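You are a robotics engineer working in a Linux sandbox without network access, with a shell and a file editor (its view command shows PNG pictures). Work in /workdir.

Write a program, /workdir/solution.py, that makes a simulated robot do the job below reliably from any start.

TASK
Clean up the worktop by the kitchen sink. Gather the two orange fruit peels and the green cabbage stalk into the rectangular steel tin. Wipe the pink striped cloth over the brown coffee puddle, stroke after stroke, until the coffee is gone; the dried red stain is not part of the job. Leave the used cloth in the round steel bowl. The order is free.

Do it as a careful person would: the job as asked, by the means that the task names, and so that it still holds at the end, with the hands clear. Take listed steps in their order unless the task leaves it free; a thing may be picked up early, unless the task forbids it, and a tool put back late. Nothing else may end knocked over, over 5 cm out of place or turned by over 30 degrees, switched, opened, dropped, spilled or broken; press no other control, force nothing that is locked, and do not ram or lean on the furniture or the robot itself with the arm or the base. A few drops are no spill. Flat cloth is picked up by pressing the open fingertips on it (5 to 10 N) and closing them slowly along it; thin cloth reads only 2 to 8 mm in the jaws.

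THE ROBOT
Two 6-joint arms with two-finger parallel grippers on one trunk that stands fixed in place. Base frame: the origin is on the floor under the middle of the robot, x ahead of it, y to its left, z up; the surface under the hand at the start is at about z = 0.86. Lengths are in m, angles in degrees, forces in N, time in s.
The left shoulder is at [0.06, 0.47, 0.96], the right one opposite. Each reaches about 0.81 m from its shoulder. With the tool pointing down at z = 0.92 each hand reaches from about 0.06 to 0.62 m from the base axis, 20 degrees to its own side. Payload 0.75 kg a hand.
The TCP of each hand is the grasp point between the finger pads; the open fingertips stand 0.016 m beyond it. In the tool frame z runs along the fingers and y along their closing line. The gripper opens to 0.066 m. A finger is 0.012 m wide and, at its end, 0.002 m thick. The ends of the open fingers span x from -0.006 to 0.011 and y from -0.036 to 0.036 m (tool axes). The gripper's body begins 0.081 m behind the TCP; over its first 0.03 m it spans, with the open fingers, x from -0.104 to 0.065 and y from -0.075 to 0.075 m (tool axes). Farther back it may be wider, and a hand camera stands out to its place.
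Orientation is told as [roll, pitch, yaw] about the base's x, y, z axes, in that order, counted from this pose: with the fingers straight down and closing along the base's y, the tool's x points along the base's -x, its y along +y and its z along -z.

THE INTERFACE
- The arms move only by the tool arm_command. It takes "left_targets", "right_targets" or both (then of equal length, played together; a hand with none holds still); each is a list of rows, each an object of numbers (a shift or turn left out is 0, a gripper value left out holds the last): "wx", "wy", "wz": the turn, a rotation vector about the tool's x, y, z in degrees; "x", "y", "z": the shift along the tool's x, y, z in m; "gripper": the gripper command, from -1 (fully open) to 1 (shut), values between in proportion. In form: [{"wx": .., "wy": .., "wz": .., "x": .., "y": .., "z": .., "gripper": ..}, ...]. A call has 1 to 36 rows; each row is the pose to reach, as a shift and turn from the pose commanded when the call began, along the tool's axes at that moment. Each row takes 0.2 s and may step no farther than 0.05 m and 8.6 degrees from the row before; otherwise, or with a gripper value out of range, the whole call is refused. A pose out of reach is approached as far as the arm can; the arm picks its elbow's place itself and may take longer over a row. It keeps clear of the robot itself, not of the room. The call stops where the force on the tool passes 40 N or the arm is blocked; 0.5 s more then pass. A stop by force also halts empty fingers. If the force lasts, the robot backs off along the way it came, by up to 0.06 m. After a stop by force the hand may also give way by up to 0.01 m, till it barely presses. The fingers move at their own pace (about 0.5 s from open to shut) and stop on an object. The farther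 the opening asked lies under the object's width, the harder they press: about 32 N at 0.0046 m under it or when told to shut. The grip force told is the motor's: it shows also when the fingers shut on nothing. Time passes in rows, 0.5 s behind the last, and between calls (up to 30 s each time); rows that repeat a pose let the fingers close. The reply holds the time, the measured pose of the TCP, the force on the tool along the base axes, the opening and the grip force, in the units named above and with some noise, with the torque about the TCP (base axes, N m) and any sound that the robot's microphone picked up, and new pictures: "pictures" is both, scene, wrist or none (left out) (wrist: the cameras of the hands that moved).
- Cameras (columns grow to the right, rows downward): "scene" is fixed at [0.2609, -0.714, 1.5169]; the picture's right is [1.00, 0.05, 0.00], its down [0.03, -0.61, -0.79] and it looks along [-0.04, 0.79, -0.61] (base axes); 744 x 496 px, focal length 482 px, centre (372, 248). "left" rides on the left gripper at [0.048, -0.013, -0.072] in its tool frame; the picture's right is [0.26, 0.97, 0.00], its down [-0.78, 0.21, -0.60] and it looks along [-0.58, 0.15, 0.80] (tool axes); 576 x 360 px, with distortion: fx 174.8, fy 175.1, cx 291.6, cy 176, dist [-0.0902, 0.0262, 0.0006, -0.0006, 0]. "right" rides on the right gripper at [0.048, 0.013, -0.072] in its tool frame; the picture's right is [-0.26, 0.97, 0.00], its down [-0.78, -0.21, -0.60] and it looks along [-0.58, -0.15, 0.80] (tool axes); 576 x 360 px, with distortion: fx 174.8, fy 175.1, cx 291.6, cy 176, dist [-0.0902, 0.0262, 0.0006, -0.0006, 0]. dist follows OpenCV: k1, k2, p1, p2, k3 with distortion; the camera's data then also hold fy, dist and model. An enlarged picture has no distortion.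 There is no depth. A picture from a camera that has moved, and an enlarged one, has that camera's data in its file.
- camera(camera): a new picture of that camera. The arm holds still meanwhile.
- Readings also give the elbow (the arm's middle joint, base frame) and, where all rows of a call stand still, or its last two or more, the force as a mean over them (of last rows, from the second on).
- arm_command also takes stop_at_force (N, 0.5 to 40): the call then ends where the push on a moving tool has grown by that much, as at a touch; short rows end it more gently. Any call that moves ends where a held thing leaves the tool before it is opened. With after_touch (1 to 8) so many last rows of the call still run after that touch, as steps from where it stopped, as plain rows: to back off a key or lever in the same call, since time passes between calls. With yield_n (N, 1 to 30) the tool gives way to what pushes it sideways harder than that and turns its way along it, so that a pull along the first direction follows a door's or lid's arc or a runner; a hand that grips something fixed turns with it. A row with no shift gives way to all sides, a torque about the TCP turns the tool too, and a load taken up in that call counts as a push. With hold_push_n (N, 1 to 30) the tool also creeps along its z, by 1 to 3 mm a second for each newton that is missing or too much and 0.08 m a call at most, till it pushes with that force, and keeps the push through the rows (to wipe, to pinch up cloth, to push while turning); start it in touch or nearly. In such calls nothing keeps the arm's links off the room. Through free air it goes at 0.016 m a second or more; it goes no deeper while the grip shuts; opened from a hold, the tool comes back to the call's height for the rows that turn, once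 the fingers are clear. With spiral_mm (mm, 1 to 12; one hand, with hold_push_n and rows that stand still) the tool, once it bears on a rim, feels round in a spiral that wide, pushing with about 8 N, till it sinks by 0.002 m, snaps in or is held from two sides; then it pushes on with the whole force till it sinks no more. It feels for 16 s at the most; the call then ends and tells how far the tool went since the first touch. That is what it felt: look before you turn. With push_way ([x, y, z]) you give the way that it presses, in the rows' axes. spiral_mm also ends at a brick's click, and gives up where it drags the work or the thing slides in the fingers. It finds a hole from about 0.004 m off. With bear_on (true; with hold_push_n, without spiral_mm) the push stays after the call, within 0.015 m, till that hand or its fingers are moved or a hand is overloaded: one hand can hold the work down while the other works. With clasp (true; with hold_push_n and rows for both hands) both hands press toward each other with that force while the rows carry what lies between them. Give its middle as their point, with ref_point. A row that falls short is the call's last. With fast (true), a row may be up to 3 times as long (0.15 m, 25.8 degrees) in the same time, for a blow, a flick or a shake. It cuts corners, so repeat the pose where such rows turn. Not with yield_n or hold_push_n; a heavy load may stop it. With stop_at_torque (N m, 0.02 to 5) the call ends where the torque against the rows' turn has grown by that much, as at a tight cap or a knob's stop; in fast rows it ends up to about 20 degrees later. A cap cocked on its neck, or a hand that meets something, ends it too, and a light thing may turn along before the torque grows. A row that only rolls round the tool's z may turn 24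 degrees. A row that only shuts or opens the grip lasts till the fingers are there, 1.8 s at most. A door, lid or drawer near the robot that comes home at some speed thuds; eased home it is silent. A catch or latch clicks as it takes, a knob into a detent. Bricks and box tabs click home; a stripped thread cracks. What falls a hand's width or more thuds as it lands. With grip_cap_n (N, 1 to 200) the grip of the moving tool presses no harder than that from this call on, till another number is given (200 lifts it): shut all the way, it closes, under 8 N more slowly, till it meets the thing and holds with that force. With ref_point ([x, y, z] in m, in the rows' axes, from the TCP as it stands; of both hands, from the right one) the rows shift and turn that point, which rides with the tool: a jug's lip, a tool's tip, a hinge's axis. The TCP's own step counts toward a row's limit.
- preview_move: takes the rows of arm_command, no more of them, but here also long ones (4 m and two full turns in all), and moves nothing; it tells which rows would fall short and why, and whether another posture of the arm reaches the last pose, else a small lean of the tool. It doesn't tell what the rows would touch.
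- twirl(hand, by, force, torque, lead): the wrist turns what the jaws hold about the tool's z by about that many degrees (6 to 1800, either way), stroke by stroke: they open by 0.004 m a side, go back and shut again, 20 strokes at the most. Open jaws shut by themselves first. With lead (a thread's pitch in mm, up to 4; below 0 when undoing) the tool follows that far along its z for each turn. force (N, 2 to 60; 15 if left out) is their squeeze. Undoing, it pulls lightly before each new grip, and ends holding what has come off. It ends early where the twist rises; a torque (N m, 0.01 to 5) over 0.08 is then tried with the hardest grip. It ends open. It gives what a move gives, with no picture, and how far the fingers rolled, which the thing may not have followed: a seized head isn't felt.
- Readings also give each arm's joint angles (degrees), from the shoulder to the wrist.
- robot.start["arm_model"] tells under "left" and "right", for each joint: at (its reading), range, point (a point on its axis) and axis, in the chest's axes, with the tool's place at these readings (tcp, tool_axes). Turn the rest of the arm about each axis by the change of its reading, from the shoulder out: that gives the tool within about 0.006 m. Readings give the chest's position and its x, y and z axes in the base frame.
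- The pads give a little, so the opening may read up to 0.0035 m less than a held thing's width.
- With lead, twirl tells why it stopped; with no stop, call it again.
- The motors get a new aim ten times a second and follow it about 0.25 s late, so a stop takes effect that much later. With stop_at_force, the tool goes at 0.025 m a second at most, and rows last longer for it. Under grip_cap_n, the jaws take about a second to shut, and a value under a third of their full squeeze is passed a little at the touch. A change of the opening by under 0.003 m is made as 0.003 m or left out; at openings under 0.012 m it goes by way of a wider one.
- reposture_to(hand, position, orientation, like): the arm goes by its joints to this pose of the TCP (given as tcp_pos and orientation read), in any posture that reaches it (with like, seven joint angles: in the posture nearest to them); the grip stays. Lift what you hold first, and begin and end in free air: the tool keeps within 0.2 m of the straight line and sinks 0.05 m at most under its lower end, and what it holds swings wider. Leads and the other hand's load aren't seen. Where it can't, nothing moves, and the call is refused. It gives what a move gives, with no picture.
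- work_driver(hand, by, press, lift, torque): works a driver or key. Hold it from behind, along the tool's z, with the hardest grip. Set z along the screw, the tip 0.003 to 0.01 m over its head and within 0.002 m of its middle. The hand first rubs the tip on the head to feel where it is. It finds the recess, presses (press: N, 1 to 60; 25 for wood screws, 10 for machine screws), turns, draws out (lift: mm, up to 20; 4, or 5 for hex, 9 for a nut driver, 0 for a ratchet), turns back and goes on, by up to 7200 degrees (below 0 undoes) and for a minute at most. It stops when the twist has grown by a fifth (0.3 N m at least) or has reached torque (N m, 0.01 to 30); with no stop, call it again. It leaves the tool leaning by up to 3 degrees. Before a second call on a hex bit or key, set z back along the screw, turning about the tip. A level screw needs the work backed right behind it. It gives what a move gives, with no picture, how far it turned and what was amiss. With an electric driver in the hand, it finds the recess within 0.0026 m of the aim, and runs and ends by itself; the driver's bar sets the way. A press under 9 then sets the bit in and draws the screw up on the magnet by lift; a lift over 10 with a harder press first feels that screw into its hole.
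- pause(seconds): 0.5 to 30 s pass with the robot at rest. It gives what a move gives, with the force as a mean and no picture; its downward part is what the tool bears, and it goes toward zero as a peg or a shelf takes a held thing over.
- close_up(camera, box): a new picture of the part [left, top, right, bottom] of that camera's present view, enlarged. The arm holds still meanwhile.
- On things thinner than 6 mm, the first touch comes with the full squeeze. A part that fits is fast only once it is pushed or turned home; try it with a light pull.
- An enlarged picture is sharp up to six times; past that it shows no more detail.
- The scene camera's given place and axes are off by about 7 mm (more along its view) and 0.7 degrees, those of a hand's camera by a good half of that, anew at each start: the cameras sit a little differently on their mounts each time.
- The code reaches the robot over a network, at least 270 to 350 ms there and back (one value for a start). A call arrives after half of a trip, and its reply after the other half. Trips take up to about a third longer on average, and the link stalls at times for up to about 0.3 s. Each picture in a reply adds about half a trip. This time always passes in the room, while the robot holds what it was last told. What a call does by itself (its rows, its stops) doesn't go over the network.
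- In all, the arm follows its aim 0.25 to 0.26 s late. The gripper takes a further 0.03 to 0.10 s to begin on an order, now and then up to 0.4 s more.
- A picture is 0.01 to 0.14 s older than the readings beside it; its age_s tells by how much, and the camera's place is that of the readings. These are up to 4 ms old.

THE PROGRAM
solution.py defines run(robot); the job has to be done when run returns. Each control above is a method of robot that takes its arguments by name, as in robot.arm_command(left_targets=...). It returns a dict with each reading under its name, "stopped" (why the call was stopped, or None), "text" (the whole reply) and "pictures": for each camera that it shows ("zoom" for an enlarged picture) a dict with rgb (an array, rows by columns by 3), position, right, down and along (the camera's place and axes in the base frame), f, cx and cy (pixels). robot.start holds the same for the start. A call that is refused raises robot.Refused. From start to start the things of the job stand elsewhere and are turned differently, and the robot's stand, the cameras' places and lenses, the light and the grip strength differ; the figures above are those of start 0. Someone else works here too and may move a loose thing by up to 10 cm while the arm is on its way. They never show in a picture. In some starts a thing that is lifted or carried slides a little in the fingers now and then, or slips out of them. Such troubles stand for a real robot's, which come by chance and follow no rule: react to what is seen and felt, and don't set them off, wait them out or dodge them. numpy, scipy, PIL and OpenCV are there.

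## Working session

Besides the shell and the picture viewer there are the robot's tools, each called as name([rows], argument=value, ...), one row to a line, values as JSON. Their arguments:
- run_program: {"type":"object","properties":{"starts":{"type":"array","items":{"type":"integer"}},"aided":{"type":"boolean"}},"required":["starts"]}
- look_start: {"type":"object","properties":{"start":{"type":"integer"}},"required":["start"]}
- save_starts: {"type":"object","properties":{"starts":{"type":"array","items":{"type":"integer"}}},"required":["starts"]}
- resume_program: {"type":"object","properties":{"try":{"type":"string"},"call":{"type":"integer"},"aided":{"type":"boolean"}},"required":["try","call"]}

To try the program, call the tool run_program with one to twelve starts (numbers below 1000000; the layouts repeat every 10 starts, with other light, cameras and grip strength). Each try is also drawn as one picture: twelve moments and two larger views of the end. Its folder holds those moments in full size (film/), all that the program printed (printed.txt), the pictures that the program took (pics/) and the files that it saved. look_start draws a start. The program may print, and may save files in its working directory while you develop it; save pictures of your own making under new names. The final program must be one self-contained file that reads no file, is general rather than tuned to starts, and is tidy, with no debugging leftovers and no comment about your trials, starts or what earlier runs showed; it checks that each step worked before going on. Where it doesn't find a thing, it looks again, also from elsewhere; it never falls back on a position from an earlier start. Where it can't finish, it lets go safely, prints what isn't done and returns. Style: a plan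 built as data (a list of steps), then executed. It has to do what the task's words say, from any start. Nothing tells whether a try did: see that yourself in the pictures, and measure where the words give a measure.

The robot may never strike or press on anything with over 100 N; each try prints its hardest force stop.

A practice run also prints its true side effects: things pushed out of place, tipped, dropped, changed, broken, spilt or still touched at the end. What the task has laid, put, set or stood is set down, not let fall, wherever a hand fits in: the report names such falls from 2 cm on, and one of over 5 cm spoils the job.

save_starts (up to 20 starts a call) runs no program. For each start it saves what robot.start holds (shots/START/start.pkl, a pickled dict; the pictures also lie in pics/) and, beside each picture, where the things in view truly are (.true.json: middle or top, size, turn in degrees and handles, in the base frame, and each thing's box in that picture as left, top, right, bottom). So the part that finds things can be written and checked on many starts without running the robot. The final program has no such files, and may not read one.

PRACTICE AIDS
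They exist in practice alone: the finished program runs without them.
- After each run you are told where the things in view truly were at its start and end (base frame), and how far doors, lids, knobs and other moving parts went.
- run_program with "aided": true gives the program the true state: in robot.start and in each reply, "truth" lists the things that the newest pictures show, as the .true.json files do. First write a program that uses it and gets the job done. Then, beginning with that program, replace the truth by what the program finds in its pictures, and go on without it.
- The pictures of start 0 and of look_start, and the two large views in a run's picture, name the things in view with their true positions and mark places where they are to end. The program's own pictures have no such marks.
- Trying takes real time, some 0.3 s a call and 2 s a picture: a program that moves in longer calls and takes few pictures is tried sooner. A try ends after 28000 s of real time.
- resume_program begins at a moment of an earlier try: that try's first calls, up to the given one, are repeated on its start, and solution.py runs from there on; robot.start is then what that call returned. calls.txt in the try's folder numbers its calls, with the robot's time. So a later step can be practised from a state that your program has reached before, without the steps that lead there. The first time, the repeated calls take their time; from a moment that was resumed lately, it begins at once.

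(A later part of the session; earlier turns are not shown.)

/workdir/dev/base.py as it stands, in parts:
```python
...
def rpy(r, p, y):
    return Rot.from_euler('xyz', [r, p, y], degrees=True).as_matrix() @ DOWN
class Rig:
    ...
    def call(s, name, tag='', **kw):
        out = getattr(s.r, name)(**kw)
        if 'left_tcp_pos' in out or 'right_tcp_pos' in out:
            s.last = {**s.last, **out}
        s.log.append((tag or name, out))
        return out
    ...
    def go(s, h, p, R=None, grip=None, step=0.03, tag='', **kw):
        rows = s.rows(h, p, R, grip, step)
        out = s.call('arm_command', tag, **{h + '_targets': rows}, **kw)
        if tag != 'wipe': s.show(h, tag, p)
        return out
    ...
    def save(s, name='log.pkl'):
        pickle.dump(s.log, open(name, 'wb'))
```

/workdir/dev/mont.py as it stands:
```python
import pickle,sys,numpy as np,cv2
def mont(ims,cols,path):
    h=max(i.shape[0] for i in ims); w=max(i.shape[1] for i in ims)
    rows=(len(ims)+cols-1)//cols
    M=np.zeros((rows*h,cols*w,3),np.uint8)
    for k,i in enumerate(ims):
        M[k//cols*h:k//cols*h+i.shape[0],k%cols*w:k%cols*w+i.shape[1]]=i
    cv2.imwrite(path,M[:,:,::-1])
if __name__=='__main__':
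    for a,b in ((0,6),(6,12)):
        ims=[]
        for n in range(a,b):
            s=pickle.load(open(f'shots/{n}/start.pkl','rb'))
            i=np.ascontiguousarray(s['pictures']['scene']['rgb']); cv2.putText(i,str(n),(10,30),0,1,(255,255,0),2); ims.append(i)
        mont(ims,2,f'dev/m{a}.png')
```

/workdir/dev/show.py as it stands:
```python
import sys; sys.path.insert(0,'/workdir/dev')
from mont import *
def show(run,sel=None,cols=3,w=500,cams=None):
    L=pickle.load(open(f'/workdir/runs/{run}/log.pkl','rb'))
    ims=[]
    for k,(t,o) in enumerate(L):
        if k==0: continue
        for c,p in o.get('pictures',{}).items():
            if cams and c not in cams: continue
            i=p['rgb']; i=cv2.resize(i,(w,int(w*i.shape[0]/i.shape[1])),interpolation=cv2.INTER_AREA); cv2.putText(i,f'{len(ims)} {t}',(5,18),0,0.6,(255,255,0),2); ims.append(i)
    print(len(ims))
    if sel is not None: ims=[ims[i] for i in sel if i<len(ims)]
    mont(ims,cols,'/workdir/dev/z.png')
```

resume_program(try="003_start9", call=13)

```text
start 9: the program ran to its end; ended at 122 s after 34 calls; force stops 0; side effects: dish cloth is still touched; picture: runs/005_start9/film.png
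truly, at the start (base frame, m): fruit peel middle [0.279, 0.149, 0.867], turned -90.0 degrees; steel loaf tin middle [0.375, 0.377, 0.89], turned 145.0 degrees; cabbage stalk middle [0.412, 0.243, 0.867], turned 48.0 degrees; fruit peel middle [0.302, 0.243, 0.867], turned 143.0 degrees; dish cloth middle [0.353, -0.153, 0.861], its own corners [[0.279, -0.073, 0.861], [0.274, -0.222, 0.862], [0.424, -0.23, 0.861], [0.428, -0.08, 0.862]], 100% lying open; scrap bowl middle [0.34, 0.02, 0.88], turned -90.0 degrees; UV steriliser start button middle [0.474, 0.21, 1.175], slid to -0.0 (shut 0.0, open 0.002); steriliser door middle [0.466, 0.326, 1.009], turned to 0.0 degrees (shut 0.0, open 100.0); food waste dryer start button middle [0.468, -0.18, 1.03], slid to -0.0 (shut 0.0, open 0.002); UV steriliser middle [0.615, 0.33, 1.035], turned -90.0 degrees; food waste dryer lid middle [0.598, -0.12, 1.124], turned to -0.0 degrees (shut 0.0, open 95.0); food waste dryer middle [0.6, -0.12, 0.97], turned -90.0 degrees; dishwasher program dial middle [0.256, -0.048, 0.737], turned to 0.0 degrees (shut 0.0, open 240.0); dial middle [0.43, 0.63, 0.908], turned to 0.0 degrees (shut 0.0, open 355.0); cutlery drawer middle [0.461, 0.411, 0.718], slid to 0.0 (shut 0.0, open 0.39); pepper mill middle [0.55, 0.6, 0.95], turned -90.0 degrees
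truly, at the end (base frame, m): fruit peel middle [0.279, 0.149, 0.867], turned -90.0 degrees; steel loaf tin middle [0.375, 0.377, 0.89], turned 145.0 degrees; cabbage stalk middle [0.412, 0.243, 0.867], turned 48.0 degrees; fruit peel middle [0.302, 0.243, 0.867], turned 143.0 degrees; dish cloth middle [0.33, -0.327, 1.019], its own corners [[0.283, -0.332, 0.977], [0.325, -0.345, 0.987], [0.362, -0.314, 0.982], [0.297, -0.319, 0.963]], 17% lying open; scrap bowl middle [0.34, 0.02, 0.88], turned -90.0 degrees; food waste dryer start button middle [0.468, -0.18, 1.03], slid to -0.0 (shut 0.0, open 0.002); steriliser door middle [0.466, 0.326, 1.009], turned to 0.0 degrees (shut 0.0, open 100.0); UV steriliser start button middle [0.474, 0.21, 1.175], slid to -0.0 (shut 0.0, open 0.002); dishwasher start button middle [0.265, -0.326, 0.731], slid to -0.0 (shut 0.0, open 0.002); food waste dryer lid middle [0.598, -0.12, 1.124], turned to -0.0 degrees (shut 0.0, open 95.0); dial middle [0.43, 0.63, 0.908], turned to 0.0 degrees (shut 0.0, open 355.0); food waste dryer middle [0.6, -0.12, 0.97], turned -90.0 degrees; UV steriliser middle [0.615, 0.33, 1.035], turned -90.0 degrees; pepper mill middle [0.55, 0.6, 0.95], turned -90.0 degrees; steel flask middle [0.375, -0.588, 0.766], turned -90.0 degrees
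truly, parts that move: UV steriliser start button slides from 0 (shut) to 2 (open) mm: -0 at the start, -0 to -0 on the way, -0 at the end; steriliser door turns from 0 (shut) to 100 (open) degrees: 0 at the start, 0 to 0 on the way, 0 at the end; food waste dryer start button slides from 0 (shut) to 2 (open) mm: -0 at the start, -0 to -0 on the way, -0 at the end; food waste dryer lid turns from 0 (shut) to 95 (open) degrees: -0 at the start, -0 to -0 on the way, -0 at the end; dishwasher program dial turns from 0 (shut) to 240 (open) degrees: 0 at the start, 0 to 0 on the way, 0 at the end; dial turns from 0 (shut) to 355 (open) degrees: 0 at the start, 0 to 0 on the way, 0 at the end; cutlery drawer slides from 0 (shut) to 390 (open) mm: 0 at the start, 0 to 0 on the way, 0 at the end; dishwasher start button slides from 0 (shut) to 2 (open) mm: -0 at the start, -0 to -0 on the way, -0 at the end
lift right t 113.2 want [ 0.353 -0.2    1.02 ] at [0.3497, -0.195, 0.9957] [-2.3, -2.0, -89.8] F [-0.9, -0.5, -9.4] gap 0.0023 7.9 None
lift right t 116.1 want [ 0.33 -0.39  1.02] at [0.3346, -0.389, 1.0253] [0.4, 1.4, -90.0] F [14.4, 4.3, 2.3] gap 0.0023 7.9 None
lift right t 119.8 want [ 0.28 -0.33  1.06] at [0.276, -0.3336, 1.0554] [-0.5, 0.2, -0.5] F [1.3, -0.1, -9.4] gap 0.0023 8.3 None
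lift right t 121.4 want [ 0.33 -0.33  1.06] at [0.3292, -0.3278, 1.0662] [0.5, -20.1, 0.4] F [11.3, 7.2, 6.1] gap 0.0023 7.9 None
```

```bash
cd /workdir; python3 - <<'E'
import sys; sys.path.insert(0,'dev')
from show import *
import glob
run=sorted(glob.glob('runs/*'))[-1]
L=pickle.load(open(run+'/log.pkl','rb'))
ims=[]
for t,o in L[1:]:
    for c,p in o['pictures'].items():
        f=cv2.GaussianBlur(p['rgb'].astype(np.float32),(0,0),2)+1
        t=np.log(f[...,0]/f[...,2]); ref=np.median(t[(f.min(2)>130)&(abs(t)<0.15)])
        v=((t-ref)*2000+60).clip(0,255).astype(np.uint8)
        a=np.vstack([p['rgb'],np.dstack([v]*3)]) if c!='zoom' else np.dstack([v]*3)
        ims.append(cv2.resize(a,(420,int(420*a.shape[0]/a.shape[1])),interpolation=cv2.INTER_AREA))
a=np.vstack([np.hstack(ims[:3]),np.hstack(ims[3:6]),np.hstack(ims[6:9])])
cv2.imwrite('dev/z.png',a[:,:,::-1])
E
```

```text
(no output)
```

View /workdir/dev/z.png

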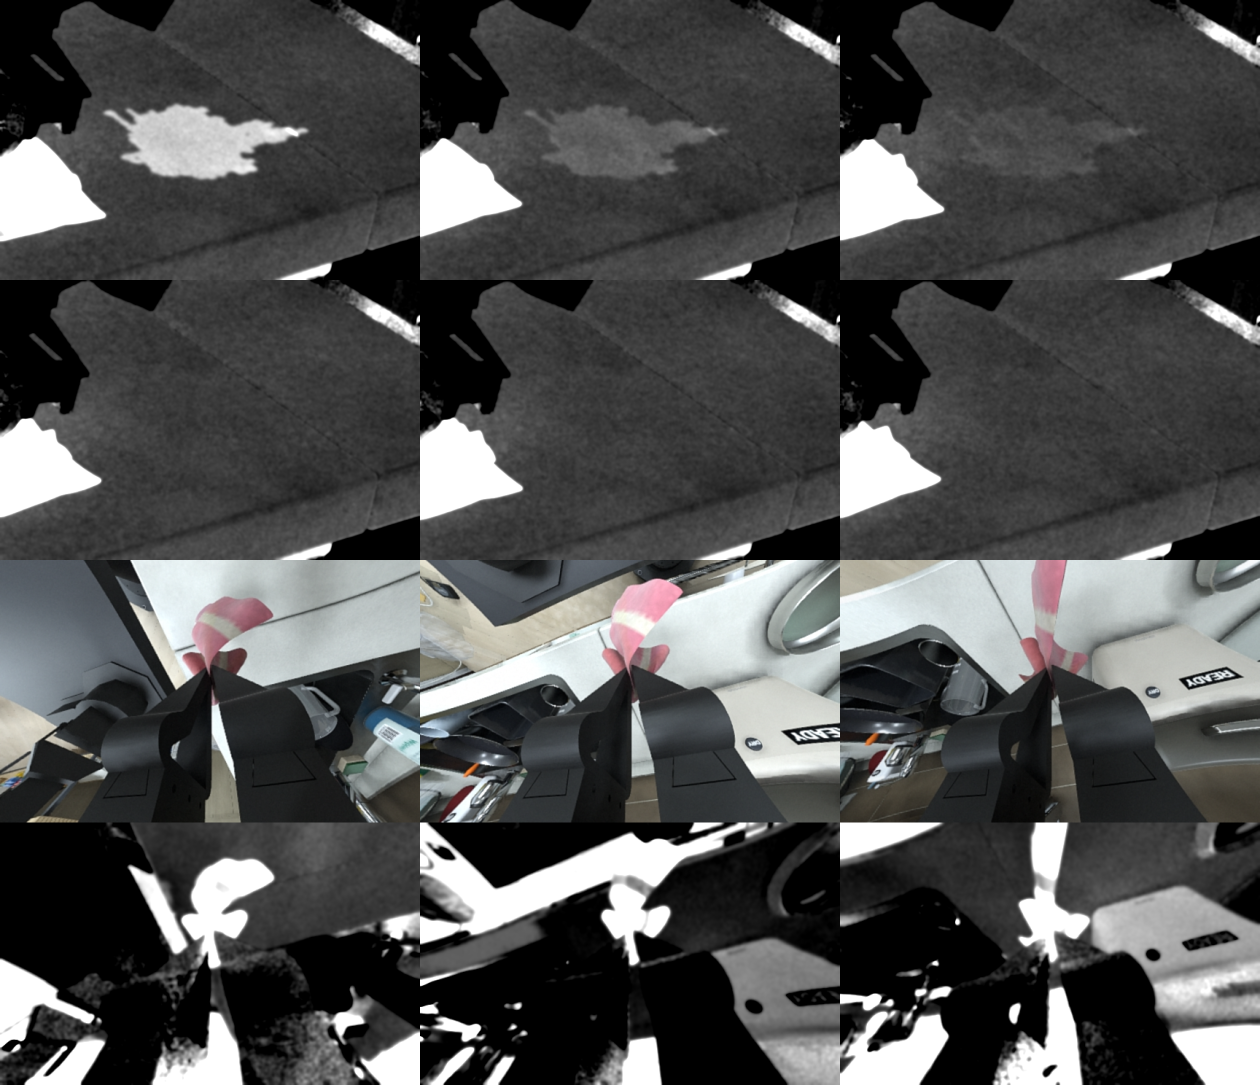

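```bash
cd /workdir; cat > dev/e4.py <<'E'
def hproj(p, X):
    c = (np.array(X) - p['position']) @ np.array([p['right'], p['down'], p['along']]).T
    x, y = c[0] / c[2], c[1] / c[2]; r = x * x + y * y; f = 1 + p['dist'][0] * r + p['dist'][1] * r * r
    return p['f'] * x * f + p['cx'], p['fy'] * y * f + p['cy']
def run(robot):
    g = Rig(robot); g.show = lambda *a: None
    T = {t['name']: np.array(t['centre']) for t in robot.start['truth']}
    x0 = T['dish cloth'][0] - 0.353
    def R(h, pitch=-15):
        return Rot.from_euler('y', pitch, degrees=True).as_matrix() @ rpy(0, 0, -15 if h == 'left' else 15)
    def zoom(h, o, P, w):
        u, v = hproj(o['pictures'][h], P)
        g.call('close_up', 'zoom', camera=h, box=[int(max(0, u - w * 1.6)), int(max(0, v - w)), int(min(576, u + w * 1.6)), int(min(360, v + w))])
    try:
        g.go('right', [0.24, -0.35, 1.12], R('right'), pictures='wrist', tag='sv')
        g.go('left', [0.24, 0.1, 1.12], R('left'), pictures='wrist', tag='sv')
        o = g.go('left', [0.28 + x0, 0.25, 1.12], R('left'), pictures='wrist', tag='sv')
        zoom('left', o, T['steel loaf tin'], 65)
        o = g.go('left', [0.30 + x0, T['steel loaf tin'][1] + 0.02, 1.05], R('left', -25), pictures='wrist', tag='sv')
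        zoom('left', o, T['steel loaf tin'], 85)
        g.go('left', [0.24, 0.35, 1.12], R('left'))
        g.go('right', [0.28 + x0, -0.25, 1.12], R('right'), pictures='wrist', tag='sv')
        o = g.go('right', [0.28 + x0, T['scrap bowl'][1] - 0.03, 1.1], R('right'), pictures='wrist', tag='sv')
    finally:
        g.save()
E
cat dev/base.py dev/e4.py > solution.py
```

```text
(no output)
```

run_program(starts=[20,21,22,23,24,25,26,27,28,29], aided=true)

```text
start 20: the program ran to its end; ended at 15 s after 9 calls; force stops 0; side effects: none; picture: runs/006_start20/film.png
truly, at the start (base frame, m): fruit peel middle [0.274, 0.105, 0.867], turned -106.0 degrees; steel loaf tin middle [0.374, 0.268, 0.89], turned 46.0 degrees; cabbage stalk middle [0.334, 0.104, 0.867], turned -90.0 degrees; fruit peel middle [0.403, 0.114, 0.867], turned -63.0 degrees; dish cloth middle [0.353, -0.203, 0.861], its own corners [[0.279, -0.123, 0.861], [0.274, -0.272, 0.862], [0.424, -0.28, 0.861], [0.428, -0.13, 0.862]], 100% lying open; scrap bowl middle [0.34, -0.03, 0.88], turned -90.0 degrees; UV steriliser start button middle [0.474, 0.16, 1.175], slid to -0.0 (shut 0.0, open 0.002); food waste dryer start button middle [0.468, -0.23, 1.03], slid to -0.0 (shut 0.0, open 0.002); steriliser door middle [0.466, 0.276, 1.009], turned to 0.0 degrees (shut 0.0, open 100.0); food waste dryer lid middle [0.598, -0.17, 1.124], turned to -0.0 degrees (shut 0.0, open 95.0); food waste dryer middle [0.6, -0.17, 0.97], turned -90.0 degrees; dishwasher program dial middle [0.256, -0.098, 0.737], turned to 0.0 degrees (shut 0.0, open 240.0); UV steriliser middle [0.615, 0.28, 1.035], turned -90.0 degrees
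truly, at the end (base frame, m): fruit peel middle [0.274, 0.105, 0.867], turned -106.0 degrees; steel loaf tin middle [0.374, 0.268, 0.89], turned 46.0 degrees; cabbage stalk middle [0.334, 0.104, 0.867], turned -90.0 degrees; fruit peel middle [0.403, 0.114, 0.867], turned -63.0 degrees; dish cloth middle [0.353, -0.203, 0.861], its own corners [[0.279, -0.123, 0.861], [0.274, -0.272, 0.862], [0.424, -0.28, 0.861], [0.428, -0.13, 0.862]], 100% lying open; scrap bowl middle [0.34, -0.03, 0.88], turned -90.0 degrees; steriliser door middle [0.466, 0.276, 1.009], turned to 0.0 degrees (shut 0.0, open 100.0); food waste dryer start button middle [0.468, -0.23, 1.03], slid to -0.0 (shut 0.0, open 0.002); UV steriliser start button middle [0.474, 0.16, 1.175], slid to -0.0 (shut 0.0, open 0.002); food waste dryer lid middle [0.598, -0.17, 1.124], turned to -0.0 degrees (shut 0.0, open 95.0); food waste dryer middle [0.6, -0.17, 0.97], turned -90.0 degrees; dial middle [0.43, 0.58, 0.908], turned to 0.0 degrees (shut 0.0, open 355.0); dishwasher program dial middle [0.256, -0.098, 0.737], turned to 0.0 degrees (shut 0.0, open 240.0); kitchen timer middle [0.43, 0.58, 0.877], turned -90.0 degrees; UV steriliser middle [0.615, 0.28, 1.035], turned -90.0 degrees; pepper mill middle [0.55, 0.55, 0.95], turned -90.0 degrees
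truly, parts that move: UV steriliser start button slides from 0 (shut) to 2 (open) mm: -0 at the start, -0 to -0 on the way, -0 at the end; food waste dryer start button slides from 0 (shut) to 2 (open) mm: -0 at the start, -0 to -0 on the way, -0 at the end; steriliser door turns from 0 (shut) to 100 (open) degrees: 0 at the start, 0 to 0 on the way, 0 at the end; food waste dryer lid turns from 0 (shut) to 95 (open) degrees: -0 at the start, -0 to -0 on the way, -0 at the end; dishwasher program dial turns from 0 (shut) to 240 (open) degrees: 0 at the start, 0 to 0 on the way, 0 at the end; dishwasher start button slides from 0 (shut) to 2 (open) mm: -0 at the start, -0 to -0 on the way, -0 at the end; dial turns from 0 (shut) to 355 (open) degrees: 0 at the start, 0 to 0 on the way, 0 at the end; cutlery drawer slides from 0 (shut) to 390 (open) mm: 0 at the start, 0 to 0 on the way, 0 at the end

start 21: the program ran to its end; ended at 14 s after 9 calls; force stops 0; side effects: none; picture: runs/006_start21/film.png
truly, at the start (base frame, m): fruit peel middle [0.329, 0.049, 0.867], turned -90.0 degrees; steel loaf tin middle [0.394, 0.256, 0.89], turned -25.0 degrees; cabbage stalk middle [0.391, 0.057, 0.867], turned 88.0 degrees; fruit peel middle [0.439, 0.049, 0.867], turned -90.0 degrees; dish cloth middle [0.403, -0.253, 0.861], its own corners [[0.329, -0.173, 0.861], [0.324, -0.322, 0.862], [0.474, -0.33, 0.861], [0.478, -0.18, 0.862]], 100% lying open; scrap bowl middle [0.39, -0.08, 0.88], turned -90.0 degrees; food waste dryer start button middle [0.518, -0.28, 1.03], slid to -0.0 (shut 0.0, open 0.002); UV steriliser start button middle [0.523, 0.11, 1.175], slid to -0.0 (shut 0.0, open 0.002); steriliser door middle [0.516, 0.226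, 1.009], turned to 0.0 degrees (shut 0.0, open 100.0); food waste dryer lid middle [0.648, -0.22, 1.124], turned to -0.0 degrees (shut 0.0, open 95.0); dishwasher program dial middle [0.306, -0.148, 0.737], turned to 0.0 degrees (shut 0.0, open 240.0); food waste dryer middle [0.65, -0.22, 0.97], turned -90.0 degrees; UV steriliser middle [0.665, 0.23, 1.035], turned -90.0 degrees; dishwasher start button middle [0.315, -0.426, 0.731], slid to -0.0 (shut 0.0, open 0.002)
truly, at the end (base frame, m): fruit peel middle [0.329, 0.049, 0.867], turned -90.0 degrees; steel loaf tin middle [0.394, 0.256, 0.89], turned -25.0 degrees; cabbage stalk middle [0.391, 0.057, 0.867], turned 88.0 degrees; fruit peel middle [0.439, 0.049, 0.867], turned -90.0 degrees; dish cloth middle [0.403, -0.253, 0.861], its own corners [[0.329, -0.173, 0.861], [0.324, -0.322, 0.862], [0.474, -0.33, 0.861], [0.478, -0.18, 0.862]], 100% lying open; scrap bowl middle [0.39, -0.08, 0.88], turned -90.0 degrees; UV steriliser start button middle [0.523, 0.11, 1.175], slid to -0.0 (shut 0.0, open 0.002); steriliser door middle [0.516, 0.226, 1.009], turned to 0.0 degrees (shut 0.0, open 100.0); food waste dryer lid middle [0.648, -0.22, 1.124], turned to -0.0 degrees (shut 0.0, open 95.0); dial middle [0.48, 0.53, 0.908], turned to 0.0 degrees (shut 0.0, open 355.0); dishwasher program dial middle [0.306, -0.148, 0.737], turned to 0.0 degrees (shut 0.0, open 240.0); food waste dryer middle [0.65, -0.22, 0.97], turned -90.0 degrees; kitchen timer middle [0.48, 0.53, 0.877], turned -90.0 degrees; gas hob front left knob middle [0.415, 0.625, 0.88], turned to 0.0 degrees (shut 0.0, open 160.0); pepper mill middle [0.6, 0.5, 0.95], turned -90.0 degrees
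truly, parts that move: food waste dryer start button slides from 0 (shut) to 2 (open) mm: -0 at the start, -0 to -0 on the way, -0 at the end; UV steriliser start button slides from 0 (shut) to 2 (open) mm: -0 at the start, -0 to -0 on the way, -0 at the end; steriliser door turns from 0 (shut) to 100 (open) degrees: 0 at the start, 0 to 0 on the way, 0 at the end; food waste dryer lid turns from 0 (shut) to 95 (open) degrees: -0 at the start, -0 to -0 on the way, -0 at the end; dishwasher program dial turns from 0 (shut) to 240 (open) degrees: 0 at the start, 0 to 0 on the way, 0 at the end; dishwasher start button slides from 0 (shut) to 2 (open) mm: -0 at the start, -0 to -0 on the way, -0 at the end; dial turns from 0 (shut) to 355 (open) degrees: 0 at the start, 0 to 0 on the way, 0 at the end; cutlery drawer slides from 0 (shut) to 390 (open) mm: 0 at the start, 0 to 0 on the way, 0 at the end

start 22: the program ran to its end; ended at 16 s after 9 calls; force stops 0; side effects: none; picture: runs/006_start22/film.png
truly, at the start (base frame, m): fruit peel middle [0.279, 0.099, 0.867], turned -90.0 degrees; steel loaf tin middle [0.341, 0.222, 0.89], turned -86.0 degrees; cabbage stalk middle [0.334, 0.104, 0.867], turned -90.0 degrees; fruit peel middle [0.402, 0.091, 0.867], turned 30.0 degrees; dish cloth middle [0.353, -0.203, 0.861], its own corners [[0.279, -0.123, 0.861], [0.274, -0.272, 0.862], [0.424, -0.28, 0.861], [0.428, -0.13, 0.862]], 100% lying open; scrap bowl middle [0.34, -0.03, 0.88], turned -90.0 degrees; UV steriliser start button middle [0.474, 0.16, 1.175], slid to -0.0 (shut 0.0, open 0.002); food waste dryer start button middle [0.468, -0.23, 1.03], slid to -0.0 (shut 0.0, open 0.002); steriliser door middle [0.466, 0.276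, 1.009], turned to 0.0 degrees (shut 0.0, open 100.0); food waste dryer lid middle [0.598, -0.17, 1.124], turned to -0.0 degrees (shut 0.0, open 95.0); dishwasher program dial middle [0.256, -0.098, 0.737], turned to 0.0 degrees (shut 0.0, open 240.0); food waste dryer middle [0.6, -0.17, 0.97], turned -90.0 degrees; UV steriliser middle [0.615, 0.28, 1.035], turned -90.0 degrees
truly, at the end (base frame, m): fruit peel middle [0.279, 0.099, 0.867], turned -90.0 degrees; steel loaf tin middle [0.341, 0.222, 0.89], turned -86.0 degrees; cabbage stalk middle [0.334, 0.104, 0.867], turned -90.0 degrees; fruit peel middle [0.402, 0.091, 0.867], turned 30.0 degrees; dish cloth middle [0.353, -0.203, 0.861], its own corners [[0.279, -0.123, 0.861], [0.274, -0.272, 0.862], [0.424, -0.28, 0.861], [0.428, -0.13, 0.862]], 100% lying open; scrap bowl middle [0.34, -0.03, 0.88], turned -90.0 degrees; steriliser door middle [0.466, 0.276, 1.009], turned to 0.0 degrees (shut 0.0, open 100.0); food waste dryer start button middle [0.468, -0.23, 1.03], slid to -0.0 (shut 0.0, open 0.002); UV steriliser start button middle [0.474, 0.16, 1.175], slid to -0.0 (shut 0.0, open 0.002); food waste dryer lid middle [0.598, -0.17, 1.124], turned to -0.0 degrees (shut 0.0, open 95.0); dial middle [0.43, 0.58, 0.908], turned to 0.0 degrees (shut 0.0, open 355.0); dishwasher program dial middle [0.256, -0.098, 0.737], turned to 0.0 degrees (shut 0.0, open 240.0); food waste dryer middle [0.6, -0.17, 0.97], turned -90.0 degrees; dishwasher power button middle [0.265, -0.041, 0.731], slid to -0.0 (shut 0.0, open 0.002); kitchen timer middle [0.43, 0.58, 0.877], turned -90.0 degrees; UV steriliser middle [0.615, 0.28, 1.035], turned -90.0 degrees
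truly, parts that move: UV steriliser start button slides from 0 (shut) to 2 (open) mm: -0 at the start, -0 to -0 on the way, -0 at the end; food waste dryer start button slides from 0 (shut) to 2 (open) mm: -0 at the start, -0 to -0 on the way, -0 at the end; steriliser door turns from 0 (shut) to 100 (open) degrees: 0 at the start, 0 to 0 on the way, 0 at the end; food waste dryer lid turns from 0 (shut) to 95 (open) degrees: -0 at the start, -0 to -0 on the way, -0 at the end; dishwasher program dial turns from 0 (shut) to 240 (open) degrees: 0 at the start, 0 to 0 on the way, 0 at the end; dishwasher power button slides from 0 (shut) to 2 (open) mm: -0 at the start, -0 to -0 on the way, -0 at the end; dial turns from 0 (shut) to 355 (open) degrees: 0 at the start, 0 to 0 on the way, 0 at the end; cutlery drawer slides from 0 (shut) to 390 (open) mm: 0 at the start, 0 to 0 on the way, 0 at the end

start 23: the program ran to its end; ended at 15 s after 9 calls; force stops 0; side effects: none; picture: runs/006_start23/film.png
truly, at the start (base frame, m): fruit peel middle [0.326, 0.056, 0.867], turned 122.0 degrees; steel loaf tin middle [0.398, 0.211, 0.89], turned -33.0 degrees; cabbage stalk middle [0.384, 0.054, 0.867], turned -90.0 degrees; fruit peel middle [0.458, 0.062, 0.867], turned -85.0 degrees; dish cloth middle [0.403, -0.253, 0.861], its own corners [[0.329, -0.173, 0.861], [0.324, -0.322, 0.862], [0.474, -0.33, 0.861], [0.478, -0.18, 0.862]], 100% lying open; scrap bowl middle [0.421, -0.086, 0.88], turned 2.0 degrees; food waste dryer start button middle [0.518, -0.28, 1.03], slid to -0.0 (shut 0.0, open 0.002); UV steriliser start button middle [0.523, 0.11, 1.175], slid to -0.0 (shut 0.0, open 0.002); steriliser door middle [0.516, 0.226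, 1.009], turned to 0.0 degrees (shut 0.0, open 100.0); food waste dryer lid middle [0.648, -0.22, 1.124], turned to -0.0 degrees (shut 0.0, open 95.0); dishwasher program dial middle [0.306, -0.148, 0.737], turned to 0.0 degrees (shut 0.0, open 240.0); food waste dryer middle [0.65, -0.22, 0.97], turned -90.0 degrees; UV steriliser middle [0.665, 0.23, 1.035], turned -90.0 degrees
truly, at the end (base frame, m): fruit peel middle [0.326, 0.056, 0.867], turned 122.0 degrees; steel loaf tin middle [0.398, 0.211, 0.89], turned -33.0 degrees; cabbage stalk middle [0.384, 0.054, 0.867], turned -90.0 degrees; fruit peel middle [0.458, 0.062, 0.867], turned -85.0 degrees; dish cloth middle [0.403, -0.253, 0.861], its own corners [[0.329, -0.173, 0.861], [0.324, -0.322, 0.862], [0.474, -0.33, 0.861], [0.478, -0.18, 0.862]], 100% lying open; scrap bowl middle [0.421, -0.086, 0.88], turned 2.0 degrees; food waste dryer start button middle [0.518, -0.28, 1.03], slid to -0.0 (shut 0.0, open 0.002); UV steriliser start button middle [0.523, 0.11, 1.175], slid to -0.0 (shut 0.0, open 0.002); steriliser door middle [0.516, 0.226, 1.009], turned to 0.0 degrees (shut 0.0, open 100.0); food waste dryer lid middle [0.648, -0.22, 1.124], turned to -0.0 degrees (shut 0.0, open 95.0); food waste dryer middle [0.65, -0.22, 0.97], turned -90.0 degrees; dishwasher program dial middle [0.306, -0.148, 0.737], turned to 0.0 degrees (shut 0.0, open 240.0); dial middle [0.48, 0.53, 0.908], turned to 0.0 degrees (shut 0.0, open 355.0); dishwasher power button middle [0.315, -0.09, 0.731], slid to -0.0 (shut 0.0, open 0.002); kitchen timer middle [0.48, 0.53, 0.877], turned -90.0 degrees; gas hob front left knob middle [0.415, 0.625, 0.88], turned to 0.0 degrees (shut 0.0, open 160.0)
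truly, parts that move: food waste dryer start button slides from 0 (shut) to 2 (open) mm: -0 at the start, -0 to -0 on the way, -0 at the end; UV steriliser start button slides from 0 (shut) to 2 (open) mm: -0 at the start, -0 to -0 on the way, -0 at the end; steriliser door turns from 0 (shut) to 100 (open) degrees: 0 at the start, 0 to 0 on the way, 0 at the end; food waste dryer lid turns from 0 (shut) to 95 (open) degrees: -0 at the start, -0 to -0 on the way, -0 at the end; dishwasher program dial turns from 0 (shut) to 240 (open) degrees: 0 at the start, 0 to 0 on the way, 0 at the end; dishwasher start button slides from 0 (shut) to 2 (open) mm: -0 at the start, -0 to -0 on the way, -0 at the end; dial turns from 0 (shut) to 355 (open) degrees: 0 at the start, 0 to 0 on the way, 0 at the end; cutlery drawer slides from 0 (shut) to 390 (open) mm: 0 at the start, 0 to 0 on the way, 0 at the end

start 24: the program ran to its end; ended at 15 s after 9 calls; force stops 0; side effects: none; picture: runs/006_start24/film.png
truly, at the start (base frame, m): fruit peel middle [0.27, 0.118, 0.867], turned -103.0 degrees; steel loaf tin middle [0.351, 0.287, 0.89], turned 119.0 degrees; cabbage stalk middle [0.334, 0.104, 0.867], turned -90.0 degrees; fruit peel middle [0.42, 0.122, 0.867], turned -114.0 degrees; dish cloth middle [0.353, -0.203, 0.861], its own corners [[0.279, -0.123, 0.861], [0.274, -0.272, 0.862], [0.424, -0.28, 0.861], [0.428, -0.13, 0.862]], 100% lying open; scrap bowl middle [0.337, -0.038, 0.88], turned 179.0 degrees; UV steriliser start button middle [0.474, 0.16, 1.175], slid to -0.0 (shut 0.0, open 0.002); steriliser door middle [0.466, 0.276, 1.009], turned to 0.0 degrees (shut 0.0, open 100.0); food waste dryer start button middle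 [0.468, -0.23, 1.03], slid to -0.0 (shut 0.0, open 0.002); food waste dryer lid middle [0.598, -0.17, 1.124], turned to -0.0 degrees (shut 0.0, open 95.0); UV steriliser middle [0.615, 0.28, 1.035], turned -90.0 degrees; food waste dryer middle [0.6, -0.17, 0.97], turned -90.0 degrees; dishwasher program dial middle [0.256, -0.098, 0.737], turned to 0.0 degrees (shut 0.0, open 240.0)
truly, at the end (base frame, m): fruit peel middle [0.27, 0.118, 0.867], turned -103.0 degrees; steel loaf tin middle [0.351, 0.287, 0.89], turned 119.0 degrees; cabbage stalk middle [0.334, 0.104, 0.867], turned -90.0 degrees; fruit peel middle [0.42, 0.122, 0.867], turned -114.0 degrees; dish cloth middle [0.353, -0.203, 0.861], its own corners [[0.279, -0.123, 0.861], [0.274, -0.272, 0.862], [0.424, -0.28, 0.861], [0.428, -0.13, 0.862]], 100% lying open; scrap bowl middle [0.337, -0.038, 0.88], turned 179.0 degrees; steriliser door middle [0.466, 0.276, 1.009], turned to 0.0 degrees (shut 0.0, open 100.0); food waste dryer start button middle [0.468, -0.23, 1.03], slid to -0.0 (shut 0.0, open 0.002); UV steriliser start button middle [0.474, 0.16, 1.175], slid to -0.0 (shut 0.0, open 0.002); food waste dryer lid middle [0.598, -0.17, 1.124], turned to -0.0 degrees (shut 0.0, open 95.0); dial middle [0.43, 0.58, 0.908], turned to 0.0 degrees (shut 0.0, open 355.0); food waste dryer middle [0.6, -0.17, 0.97], turned -90.0 degrees; dishwasher program dial middle [0.256, -0.098, 0.737], turned to 0.0 degrees (shut 0.0, open 240.0); kitchen timer middle [0.43, 0.58, 0.877], turned -90.0 degrees; UV steriliser middle [0.615, 0.28, 1.035], turned -90.0 degrees; pepper mill middle [0.55, 0.55, 0.95], turned -90.0 degrees
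truly, parts that move: UV steriliser start button slides from 0 (shut) to 2 (open) mm: -0 at the start, -0 to -0 on the way, -0 at the end; steriliser door turns from 0 (shut) to 100 (open) degrees: 0 at the start, 0 to 0 on the way, 0 at the end; food waste dryer start button slides from 0 (shut) to 2 (open) mm: -0 at the start, -0 to -0 on the way, -0 at the end; food waste dryer lid turns from 0 (shut) to 95 (open) degrees: -0 at the start, -0 to -0 on the way, -0 at the end; dishwasher program dial turns from 0 (shut) to 240 (open) degrees: 0 at the start, 0 to 0 on the way, 0 at the end; dishwasher start button slides from 0 (shut) to 2 (open) mm: -0 at the start, -0 to -0 on the way, -0 at the end; dial turns from 0 (shut) to 355 (open) degrees: 0 at the start, 0 to 0 on the way, 0 at the end; cutlery drawer slides from 0 (shut) to 390 (open) mm: 0 at the start, 0 to 0 on the way, 0 at the end

start 25: the program ran to its end; ended at 16 s after 9 calls; force stops 0; side effects: none; picture: runs/006_start25/film.png
truly, at the start (base frame, m): fruit peel middle [0.229, 0.099, 0.867], turned -90.0 degrees; steel loaf tin middle [0.27, 0.185, 0.89], turned -91.0 degrees; cabbage stalk middle [0.284, 0.104, 0.867], turned -90.0 degrees; fruit peel middle [0.352, 0.099, 0.867], turned -90.0 degrees; dish cloth middle [0.303, -0.203, 0.861], its own corners [[0.229, -0.123, 0.861], [0.224, -0.272, 0.862], [0.374, -0.28, 0.861], [0.378, -0.13, 0.862]], 100% lying open; scrap bowl middle [0.29, -0.03, 0.88], turned -90.0 degrees; UV steriliser start button middle [0.424, 0.16, 1.175], slid to -0.0 (shut 0.0, open 0.002); food waste dryer start button middle [0.418, -0.23, 1.03], slid to -0.0 (shut 0.0, open 0.002); steriliser door middle [0.416, 0.276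, 1.009], turned to 0.0 degrees (shut 0.0, open 100.0); food waste dryer lid middle [0.548, -0.17, 1.124], turned to -0.0 degrees (shut 0.0, open 95.0); food waste dryer middle [0.55, -0.17, 0.97], turned -90.0 degrees; UV steriliser middle [0.565, 0.28, 1.035], turned -90.0 degrees; dishwasher program dial middle [0.206, -0.098, 0.737], turned to 0.0 degrees (shut 0.0, open 240.0)
truly, at the end (base frame, m): fruit peel middle [0.229, 0.099, 0.867], turned -90.0 degrees; steel loaf tin middle [0.27, 0.185, 0.89], turned -91.0 degrees; cabbage stalk middle [0.284, 0.104, 0.867], turned -90.0 degrees; fruit peel middle [0.352, 0.099, 0.867], turned -90.0 degrees; dish cloth middle [0.303, -0.203, 0.861], its own corners [[0.229, -0.123, 0.861], [0.224, -0.272, 0.862], [0.374, -0.28, 0.861], [0.378, -0.13, 0.862]], 100% lying open; scrap bowl middle [0.29, -0.03, 0.88], turned -90.0 degrees; steriliser door middle [0.416, 0.276, 1.009], turned to 0.0 degrees (shut 0.0, open 100.0); UV steriliser start button middle [0.424, 0.16, 1.175], slid to -0.0 (shut 0.0, open 0.002); dial middle [0.38, 0.58, 0.908], turned to 0.0 degrees (shut 0.0, open 355.0); food waste dryer lid middle [0.548, -0.17, 1.124], turned to -0.0 degrees (shut 0.0, open 95.0); UV steriliser middle [0.565, 0.28, 1.035], turned -90.0 degrees; kitchen timer middle [0.38, 0.58, 0.877], turned -90.0 degrees; pepper mill middle [0.5, 0.55, 0.95], turned -90.0 degrees; dishwasher program dial middle [0.206, -0.098, 0.737], turned to 0.0 degrees (shut 0.0, open 240.0); dishwasher power button middle [0.215, -0.041, 0.731], slid to -0.0 (shut 0.0, open 0.002); food waste dryer middle [0.55, -0.17, 0.97], turned -90.0 degrees
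truly, parts that move: UV steriliser start button slides from 0 (shut) to 2 (open) mm: -0 at the start, -0 to -0 on the way, -0 at the end; food waste dryer start button slides from 0 (shut) to 2 (open) mm: -0 at the start, -0 to -0 on the way, -0 at the end; steriliser door turns from 0 (shut) to 100 (open) degrees: 0 at the start, 0 to 0 on the way, 0 at the end; food waste dryer lid turns from 0 (shut) to 95 (open) degrees: -0 at the start, -0 to -0 on the way, -0 at the end; dishwasher program dial turns from 0 (shut) to 240 (open) degrees: 0 at the start, 0 to 0 on the way, 0 at the end; dial turns from 0 (shut) to 355 (open) degrees: 0 at the start, 0 to 0 on the way, 0 at the end; cutlery drawer slides from 0 (shut) to 390 (open) mm: 0 at the start, 0 to 0 on the way, 0 at the end; dishwasher power button slides from 0 (shut) to 2 (open) mm: -0 at the start, -0 to -0 on the way, -0 at the end

start 26: the program ran to its end; ended at 16 s after 9 calls; force stops 0; side effects: none; picture: runs/006_start26/film.png
truly, at the start (base frame, m): fruit peel middle [0.279, 0.049, 0.867], turned -90.0 degrees; steel loaf tin middle [0.348, 0.246, 0.89], turned 41.0 degrees; cabbage stalk middle [0.334, 0.054, 0.867], turned -90.0 degrees; fruit peel middle [0.401, 0.043, 0.867], turned -31.0 degrees; dish cloth middle [0.353, -0.253, 0.861], its own corners [[0.279, -0.173, 0.861], [0.274, -0.322, 0.862], [0.424, -0.33, 0.861], [0.428, -0.18, 0.862]], 100% lying open; scrap bowl middle [0.359, -0.086, 0.88], turned -6.0 degrees; UV steriliser start button middle [0.473, 0.11, 1.175], slid to -0.0 (shut 0.0, open 0.002); food waste dryer start button middle [0.468, -0.28, 1.03], slid to -0.0 (shut 0.0, open 0.002); steriliser door middle [0.466, 0.226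, 1.009], turned to 0.0 degrees (shut 0.0, open 100.0); food waste dryer lid middle [0.598, -0.22, 1.124], turned to -0.0 degrees (shut 0.0, open 95.0); food waste dryer middle [0.6, -0.22, 0.97], turned -90.0 degrees; dishwasher program dial middle [0.256, -0.148, 0.737], turned to 0.0 degrees (shut 0.0, open 240.0); UV steriliser middle [0.615, 0.23, 1.035], turned -90.0 degrees
truly, at the end (base frame, m): fruit peel middle [0.279, 0.049, 0.867], turned -90.0 degrees; steel loaf tin middle [0.348, 0.246, 0.89], turned 41.0 degrees; cabbage stalk middle [0.334, 0.054, 0.867], turned -90.0 degrees; fruit peel middle [0.401, 0.043, 0.867], turned -31.0 degrees; dish cloth middle [0.353, -0.253, 0.861], its own corners [[0.279, -0.173, 0.861], [0.274, -0.322, 0.862], [0.424, -0.33, 0.861], [0.428, -0.18, 0.862]], 100% lying open; scrap bowl middle [0.359, -0.086, 0.88], turned -6.0 degrees; food waste dryer start button middle [0.468, -0.28, 1.03], slid to -0.0 (shut 0.0, open 0.002); steriliser door middle [0.466, 0.226, 1.009], turned to 0.0 degrees (shut 0.0, open 100.0); UV steriliser start button middle [0.473, 0.11, 1.175], slid to -0.0 (shut 0.0, open 0.002); dial middle [0.43, 0.53, 0.908], turned to 0.0 degrees (shut 0.0, open 355.0); food waste dryer lid middle [0.598, -0.22, 1.124], turned to -0.0 degrees (shut 0.0, open 95.0); kitchen timer middle [0.43, 0.53, 0.877], turned -90.0 degrees; dishwasher program dial middle [0.256, -0.148, 0.737], turned to 0.0 degrees (shut 0.0, open 240.0); food waste dryer middle [0.6, -0.22, 0.97], turned -90.0 degrees; gas hob front left knob middle [0.365, 0.625, 0.88], turned to 0.0 degrees (shut 0.0, open 160.0); pepper mill middle [0.55, 0.5, 0.95], turned -90.0 degrees
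truly, parts that move: UV steriliser start button slides from 0 (shut) to 2 (open) mm: -0 at the start, -0 to -0 on the way, -0 at the end; food waste dryer start button slides from 0 (shut) to 2 (open) mm: -0 at the start, -0 to -0 on the way, -0 at the end; steriliser door turns from 0 (shut) to 100 (open) degrees: 0 at the start, 0 to 0 on the way, 0 at the end; food waste dryer lid turns from 0 (shut) to 95 (open) degrees: -0 at the start, -0 to -0 on the way, -0 at the end; dishwasher program dial turns from 0 (shut) to 240 (open) degrees: 0 at the start, 0 to 0 on the way, 0 at the end; dishwasher start button slides from 0 (shut) to 2 (open) mm: -0 at the start, -0 to -0 on the way, -0 at the end; dial turns from 0 (shut) to 355 (open) degrees: 0 at the start, 0 to 0 on the way, 0 at the end; cutlery drawer slides from 0 (shut) to 390 (open) mm: 0 at the start, 0 to 0 on the way, 0 at the end

start 27: the program ran to its end; ended at 15 s after 9 calls; force stops 0; side effects: none; picture: runs/006_start27/film.png
truly, at the start (base frame, m): fruit peel middle [0.276, 0.143, 0.867], turned -136.0 degrees; steel loaf tin middle [0.308, 0.278, 0.89], turned 27.0 degrees; cabbage stalk middle [0.284, 0.054, 0.867], turned -90.0 degrees; fruit peel middle [0.348, 0.074, 0.867], turned -21.0 degrees; dish cloth middle [0.303, -0.253, 0.861], its own corners [[0.229, -0.173, 0.861], [0.224, -0.322, 0.862], [0.374, -0.33, 0.861], [0.378, -0.18, 0.862]], 100% lying open; scrap bowl middle [0.29, -0.08, 0.88], turned -90.0 degrees; food waste dryer start button middle [0.418, -0.28, 1.03], slid to -0.0 (shut 0.0, open 0.002); UV steriliser start button middle [0.423, 0.11, 1.175], slid to -0.0 (shut 0.0, open 0.002); steriliser door middle [0.416, 0.226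, 1.009], turned to 0.0 degrees (shut 0.0, open 100.0); food waste dryer lid middle [0.548, -0.22, 1.124], turned to -0.0 degrees (shut 0.0, open 95.0); food waste dryer middle [0.55, -0.22, 0.97], turned -90.0 degrees; UV steriliser middle [0.565, 0.23, 1.035], turned -90.0 degrees
truly, at the end (base frame, m): fruit peel middle [0.276, 0.143, 0.867], turned -136.0 degrees; steel loaf tin middle [0.308, 0.278, 0.89], turned 27.0 degrees; cabbage stalk middle [0.284, 0.054, 0.867], turned -90.0 degrees; fruit peel middle [0.348, 0.074, 0.867], turned -21.0 degrees; dish cloth middle [0.303, -0.253, 0.861], its own corners [[0.229, -0.173, 0.861], [0.224, -0.322, 0.862], [0.374, -0.33, 0.861], [0.378, -0.18, 0.862]], 100% lying open; scrap bowl middle [0.29, -0.08, 0.88], turned -90.0 degrees; steriliser door middle [0.416, 0.226, 1.009], turned to 0.0 degrees (shut 0.0, open 100.0); food waste dryer start button middle [0.418, -0.28, 1.03], slid to -0.0 (shut 0.0, open 0.002); UV steriliser start button middle [0.423, 0.11, 1.175], slid to -0.0 (shut 0.0, open 0.002); dial middle [0.38, 0.53, 0.908], turned to 0.0 degrees (shut 0.0, open 355.0); food waste dryer lid middle [0.548, -0.22, 1.124], turned to -0.0 degrees (shut 0.0, open 95.0); kitchen timer middle [0.38, 0.53, 0.877], turned -90.0 degrees; pepper mill middle [0.5, 0.5, 0.95], turned -90.0 degrees; food waste dryer middle [0.55, -0.22, 0.97], turned -90.0 degrees; UV steriliser middle [0.565, 0.23, 1.035], turned -90.0 degrees; dishwasher program dial middle [0.206, -0.148, 0.737], turned to 0.0 degrees (shut 0.0, open 240.0)
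truly, parts that move: food waste dryer start button slides from 0 (shut) to 2 (open) mm: -0 at the start, -0 to -0 on the way, -0 at the end; UV steriliser start button slides from 0 (shut) to 2 (open) mm: -0 at the start, -0 to -0 on the way, -0 at the end; steriliser door turns from 0 (shut) to 100 (open) degrees: 0 at the start, 0 to 0 on the way, 0 at the end; food waste dryer lid turns from 0 (shut) to 95 (open) degrees: -0 at the start, -0 to -0 on the way, -0 at the end; dishwasher program dial turns from 0 (shut) to 240 (open) degrees: 0 at the start, 0 to 0 on the way, 0 at the end; dial turns from 0 (shut) to 355 (open) degrees: 0 at the start, 0 to 0 on the way, 0 at the end; cutlery drawer slides from 0 (shut) to 390 (open) mm: 0 at the start, 0 to 0 on the way, 0 at the end; gas hob front left knob turns from 0 (shut) to 160 (open) degrees: 0 at the start, 0 to 0 on the way, 0 at the end

start 28: the program ran to its end; ended at 15 s after 9 calls; force stops 0; side effects: none; picture: runs/006_start28/film.png
truly, at the start (base frame, m): fruit peel middle [0.229, 0.049, 0.867], turned -90.0 degrees; steel loaf tin middle [0.304, 0.197, 0.89], turned 77.0 degrees; cabbage stalk middle [0.29, 0.066, 0.867], turned 16.0 degrees; fruit peel middle [0.376, 0.033, 0.867], turned 173.0 degrees; dish cloth middle [0.303, -0.253, 0.861], its own corners [[0.229, -0.173, 0.861], [0.224, -0.322, 0.862], [0.374, -0.33, 0.861], [0.378, -0.18, 0.862]], 100% lying open; scrap bowl middle [0.29, -0.08, 0.88], turned -90.0 degrees; food waste dryer start button middle [0.418, -0.28, 1.03], slid to -0.0 (shut 0.0, open 0.002); UV steriliser start button middle [0.423, 0.11, 1.175], slid to -0.0 (shut 0.0, open 0.002); food waste dryer lid middle [0.548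, -0.22, 1.124], turned to -0.0 degrees (shut 0.0, open 95.0); steriliser door middle [0.416, 0.226, 1.009], turned to 0.0 degrees (shut 0.0, open 100.0); food waste dryer middle [0.55, -0.22, 0.97], turned -90.0 degrees; UV steriliser middle [0.565, 0.23, 1.035], turned -90.0 degrees
truly, at the end (base frame, m): fruit peel middle [0.229, 0.049, 0.867], turned -90.0 degrees; steel loaf tin middle [0.304, 0.197, 0.89], turned 77.0 degrees; cabbage stalk middle [0.29, 0.066, 0.867], turned 16.0 degrees; fruit peel middle [0.376, 0.033, 0.867], turned 173.0 degrees; dish cloth middle [0.303, -0.253, 0.861], its own corners [[0.229, -0.173, 0.861], [0.224, -0.322, 0.862], [0.374, -0.33, 0.861], [0.378, -0.18, 0.862]], 100% lying open; scrap bowl middle [0.29, -0.08, 0.88], turned -90.0 degrees; steriliser door middle [0.416, 0.226, 1.009], turned to 0.0 degrees (shut 0.0, open 100.0); food waste dryer start button middle [0.418, -0.28, 1.03], slid to -0.0 (shut 0.0, open 0.002); UV steriliser start button middle [0.423, 0.11, 1.175], slid to -0.0 (shut 0.0, open 0.002); dial middle [0.38, 0.53, 0.908], turned to 0.0 degrees (shut 0.0, open 355.0); kitchen timer middle [0.38, 0.53, 0.877], turned -90.0 degrees; food waste dryer lid middle [0.548, -0.22, 1.124], turned to -0.0 degrees (shut 0.0, open 95.0); pepper mill middle [0.5, 0.5, 0.95], turned -90.0 degrees; UV steriliser middle [0.565, 0.23, 1.035], turned -90.0 degrees; food waste dryer middle [0.55, -0.22, 0.97], turned -90.0 degrees; dishwasher program dial middle [0.206, -0.148, 0.737], turned to 0.0 degrees (shut 0.0, open 240.0)
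truly, parts that move: food waste dryer start button slides from 0 (shut) to 2 (open) mm: -0 at the start, -0 to -0 on the way, -0 at the end; UV steriliser start button slides from 0 (shut) to 2 (open) mm: -0 at the start, -0 to -0 on the way, -0 at the end; food waste dryer lid turns from 0 (shut) to 95 (open) degrees: -0 at the start, -0 to -0 on the way, -0 at the end; steriliser door turns from 0 (shut) to 100 (open) degrees: 0 at the start, 0 to 0 on the way, 0 at the end; dishwasher program dial turns from 0 (shut) to 240 (open) degrees: 0 at the start, 0 to 0 on the way, 0 at the end; dial turns from 0 (shut) to 355 (open) degrees: 0 at the start, 0 to 0 on the way, 0 at the end; cutlery drawer slides from 0 (shut) to 390 (open) mm: 0 at the start, 0 to 0 on the way, 0 at the end; gas hob front left knob turns from 0 (shut) to 160 (open) degrees: 0 at the start, 0 to 0 on the way, 0 at the end

start 29: the program ran to its end; ended at 16 s after 9 calls; force stops 0; side effects: none; picture: runs/006_start29/film.png
truly, at the start (base frame, m): fruit peel middle [0.279, 0.149, 0.867], turned -90.0 degrees; steel loaf tin middle [0.375, 0.377, 0.89], turned 145.0 degrees; cabbage stalk middle [0.412, 0.243, 0.867], turned 48.0 degrees; fruit peel middle [0.302, 0.243, 0.867], turned 143.0 degrees; dish cloth middle [0.353, -0.153, 0.861], its own corners [[0.279, -0.073, 0.861], [0.274, -0.222, 0.862], [0.424, -0.23, 0.861], [0.428, -0.08, 0.862]], 100% lying open; scrap bowl middle [0.34, 0.02, 0.88], turned -90.0 degrees; UV steriliser start button middle [0.474, 0.21, 1.175], slid to -0.0 (shut 0.0, open 0.002); food waste dryer start button middle [0.468, -0.18, 1.03], slid to -0.0 (shut 0.0, open 0.002); steriliser door middle [0.466, 0.326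, 1.009], turned to 0.0 degrees (shut 0.0, open 100.0); food waste dryer lid middle [0.598, -0.12, 1.124], turned to -0.0 degrees (shut 0.0, open 95.0); food waste dryer middle [0.6, -0.12, 0.97], turned -90.0 degrees; UV steriliser middle [0.615, 0.33, 1.035], turned -90.0 degrees; dishwasher program dial middle [0.256, -0.048, 0.737], turned to 0.0 degrees (shut 0.0, open 240.0)
truly, at the end (base frame, m): fruit peel middle [0.279, 0.149, 0.867], turned -90.0 degrees; steel loaf tin middle [0.375, 0.377, 0.89], turned 145.0 degrees; cabbage stalk middle [0.412, 0.243, 0.867], turned 48.0 degrees; fruit peel middle [0.302, 0.243, 0.867], turned 143.0 degrees; dish cloth middle [0.353, -0.153, 0.861], its own corners [[0.279, -0.073, 0.861], [0.274, -0.222, 0.862], [0.424, -0.23, 0.861], [0.428, -0.08, 0.862]], 100% lying open; scrap bowl middle [0.34, 0.02, 0.88], turned -90.0 degrees; steriliser door middle [0.466, 0.326, 1.009], turned to 0.0 degrees (shut 0.0, open 100.0); food waste dryer start button middle [0.468, -0.18, 1.03], slid to -0.0 (shut 0.0, open 0.002); UV steriliser start button middle [0.474, 0.21, 1.175], slid to -0.0 (shut 0.0, open 0.002); food waste dryer lid middle [0.598, -0.12, 1.124], turned to -0.0 degrees (shut 0.0, open 95.0); dishwasher program dial middle [0.256, -0.048, 0.737], turned to 0.0 degrees (shut 0.0, open 240.0); dishwasher power button middle [0.265, 0.009, 0.731], slid to -0.0 (shut 0.0, open 0.002); food waste dryer middle [0.6, -0.12, 0.97], turned -90.0 degrees; UV steriliser middle [0.615, 0.33, 1.035], turned -90.0 degrees; dial middle [0.43, 0.63, 0.908], turned to 0.0 degrees (shut 0.0, open 355.0); kitchen timer middle [0.43, 0.63, 0.877], turned -90.0 degrees
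truly, parts that move: UV steriliser start button slides from 0 (shut) to 2 (open) mm: -0 at the start, -0 to -0 on the way, -0 at the end; food waste dryer start button slides from 0 (shut) to 2 (open) mm: -0 at the start, -0 to -0 on the way, -0 at the end; steriliser door turns from 0 (shut) to 100 (open) degrees: 0 at the start, 0 to 0 on the way, 0 at the end; food waste dryer lid turns from 0 (shut) to 95 (open) degrees: -0 at the start, -0 to -0 on the way, -0 at the end; dishwasher program dial turns from 0 (shut) to 240 (open) degrees: 0 at the start, 0 to 0 on the way, 0 at the end; dial turns from 0 (shut) to 355 (open) degrees: 0 at the start, 0 to 0 on the way, 0 at the end; cutlery drawer slides from 0 (shut) to 390 (open) mm: 0 at the start, 0 to 0 on the way, 0 at the end; gas hob front left knob turns from 0 (shut) to 160 (open) degrees: 0 at the start, 0 to 0 on the way, 0 at the end
```

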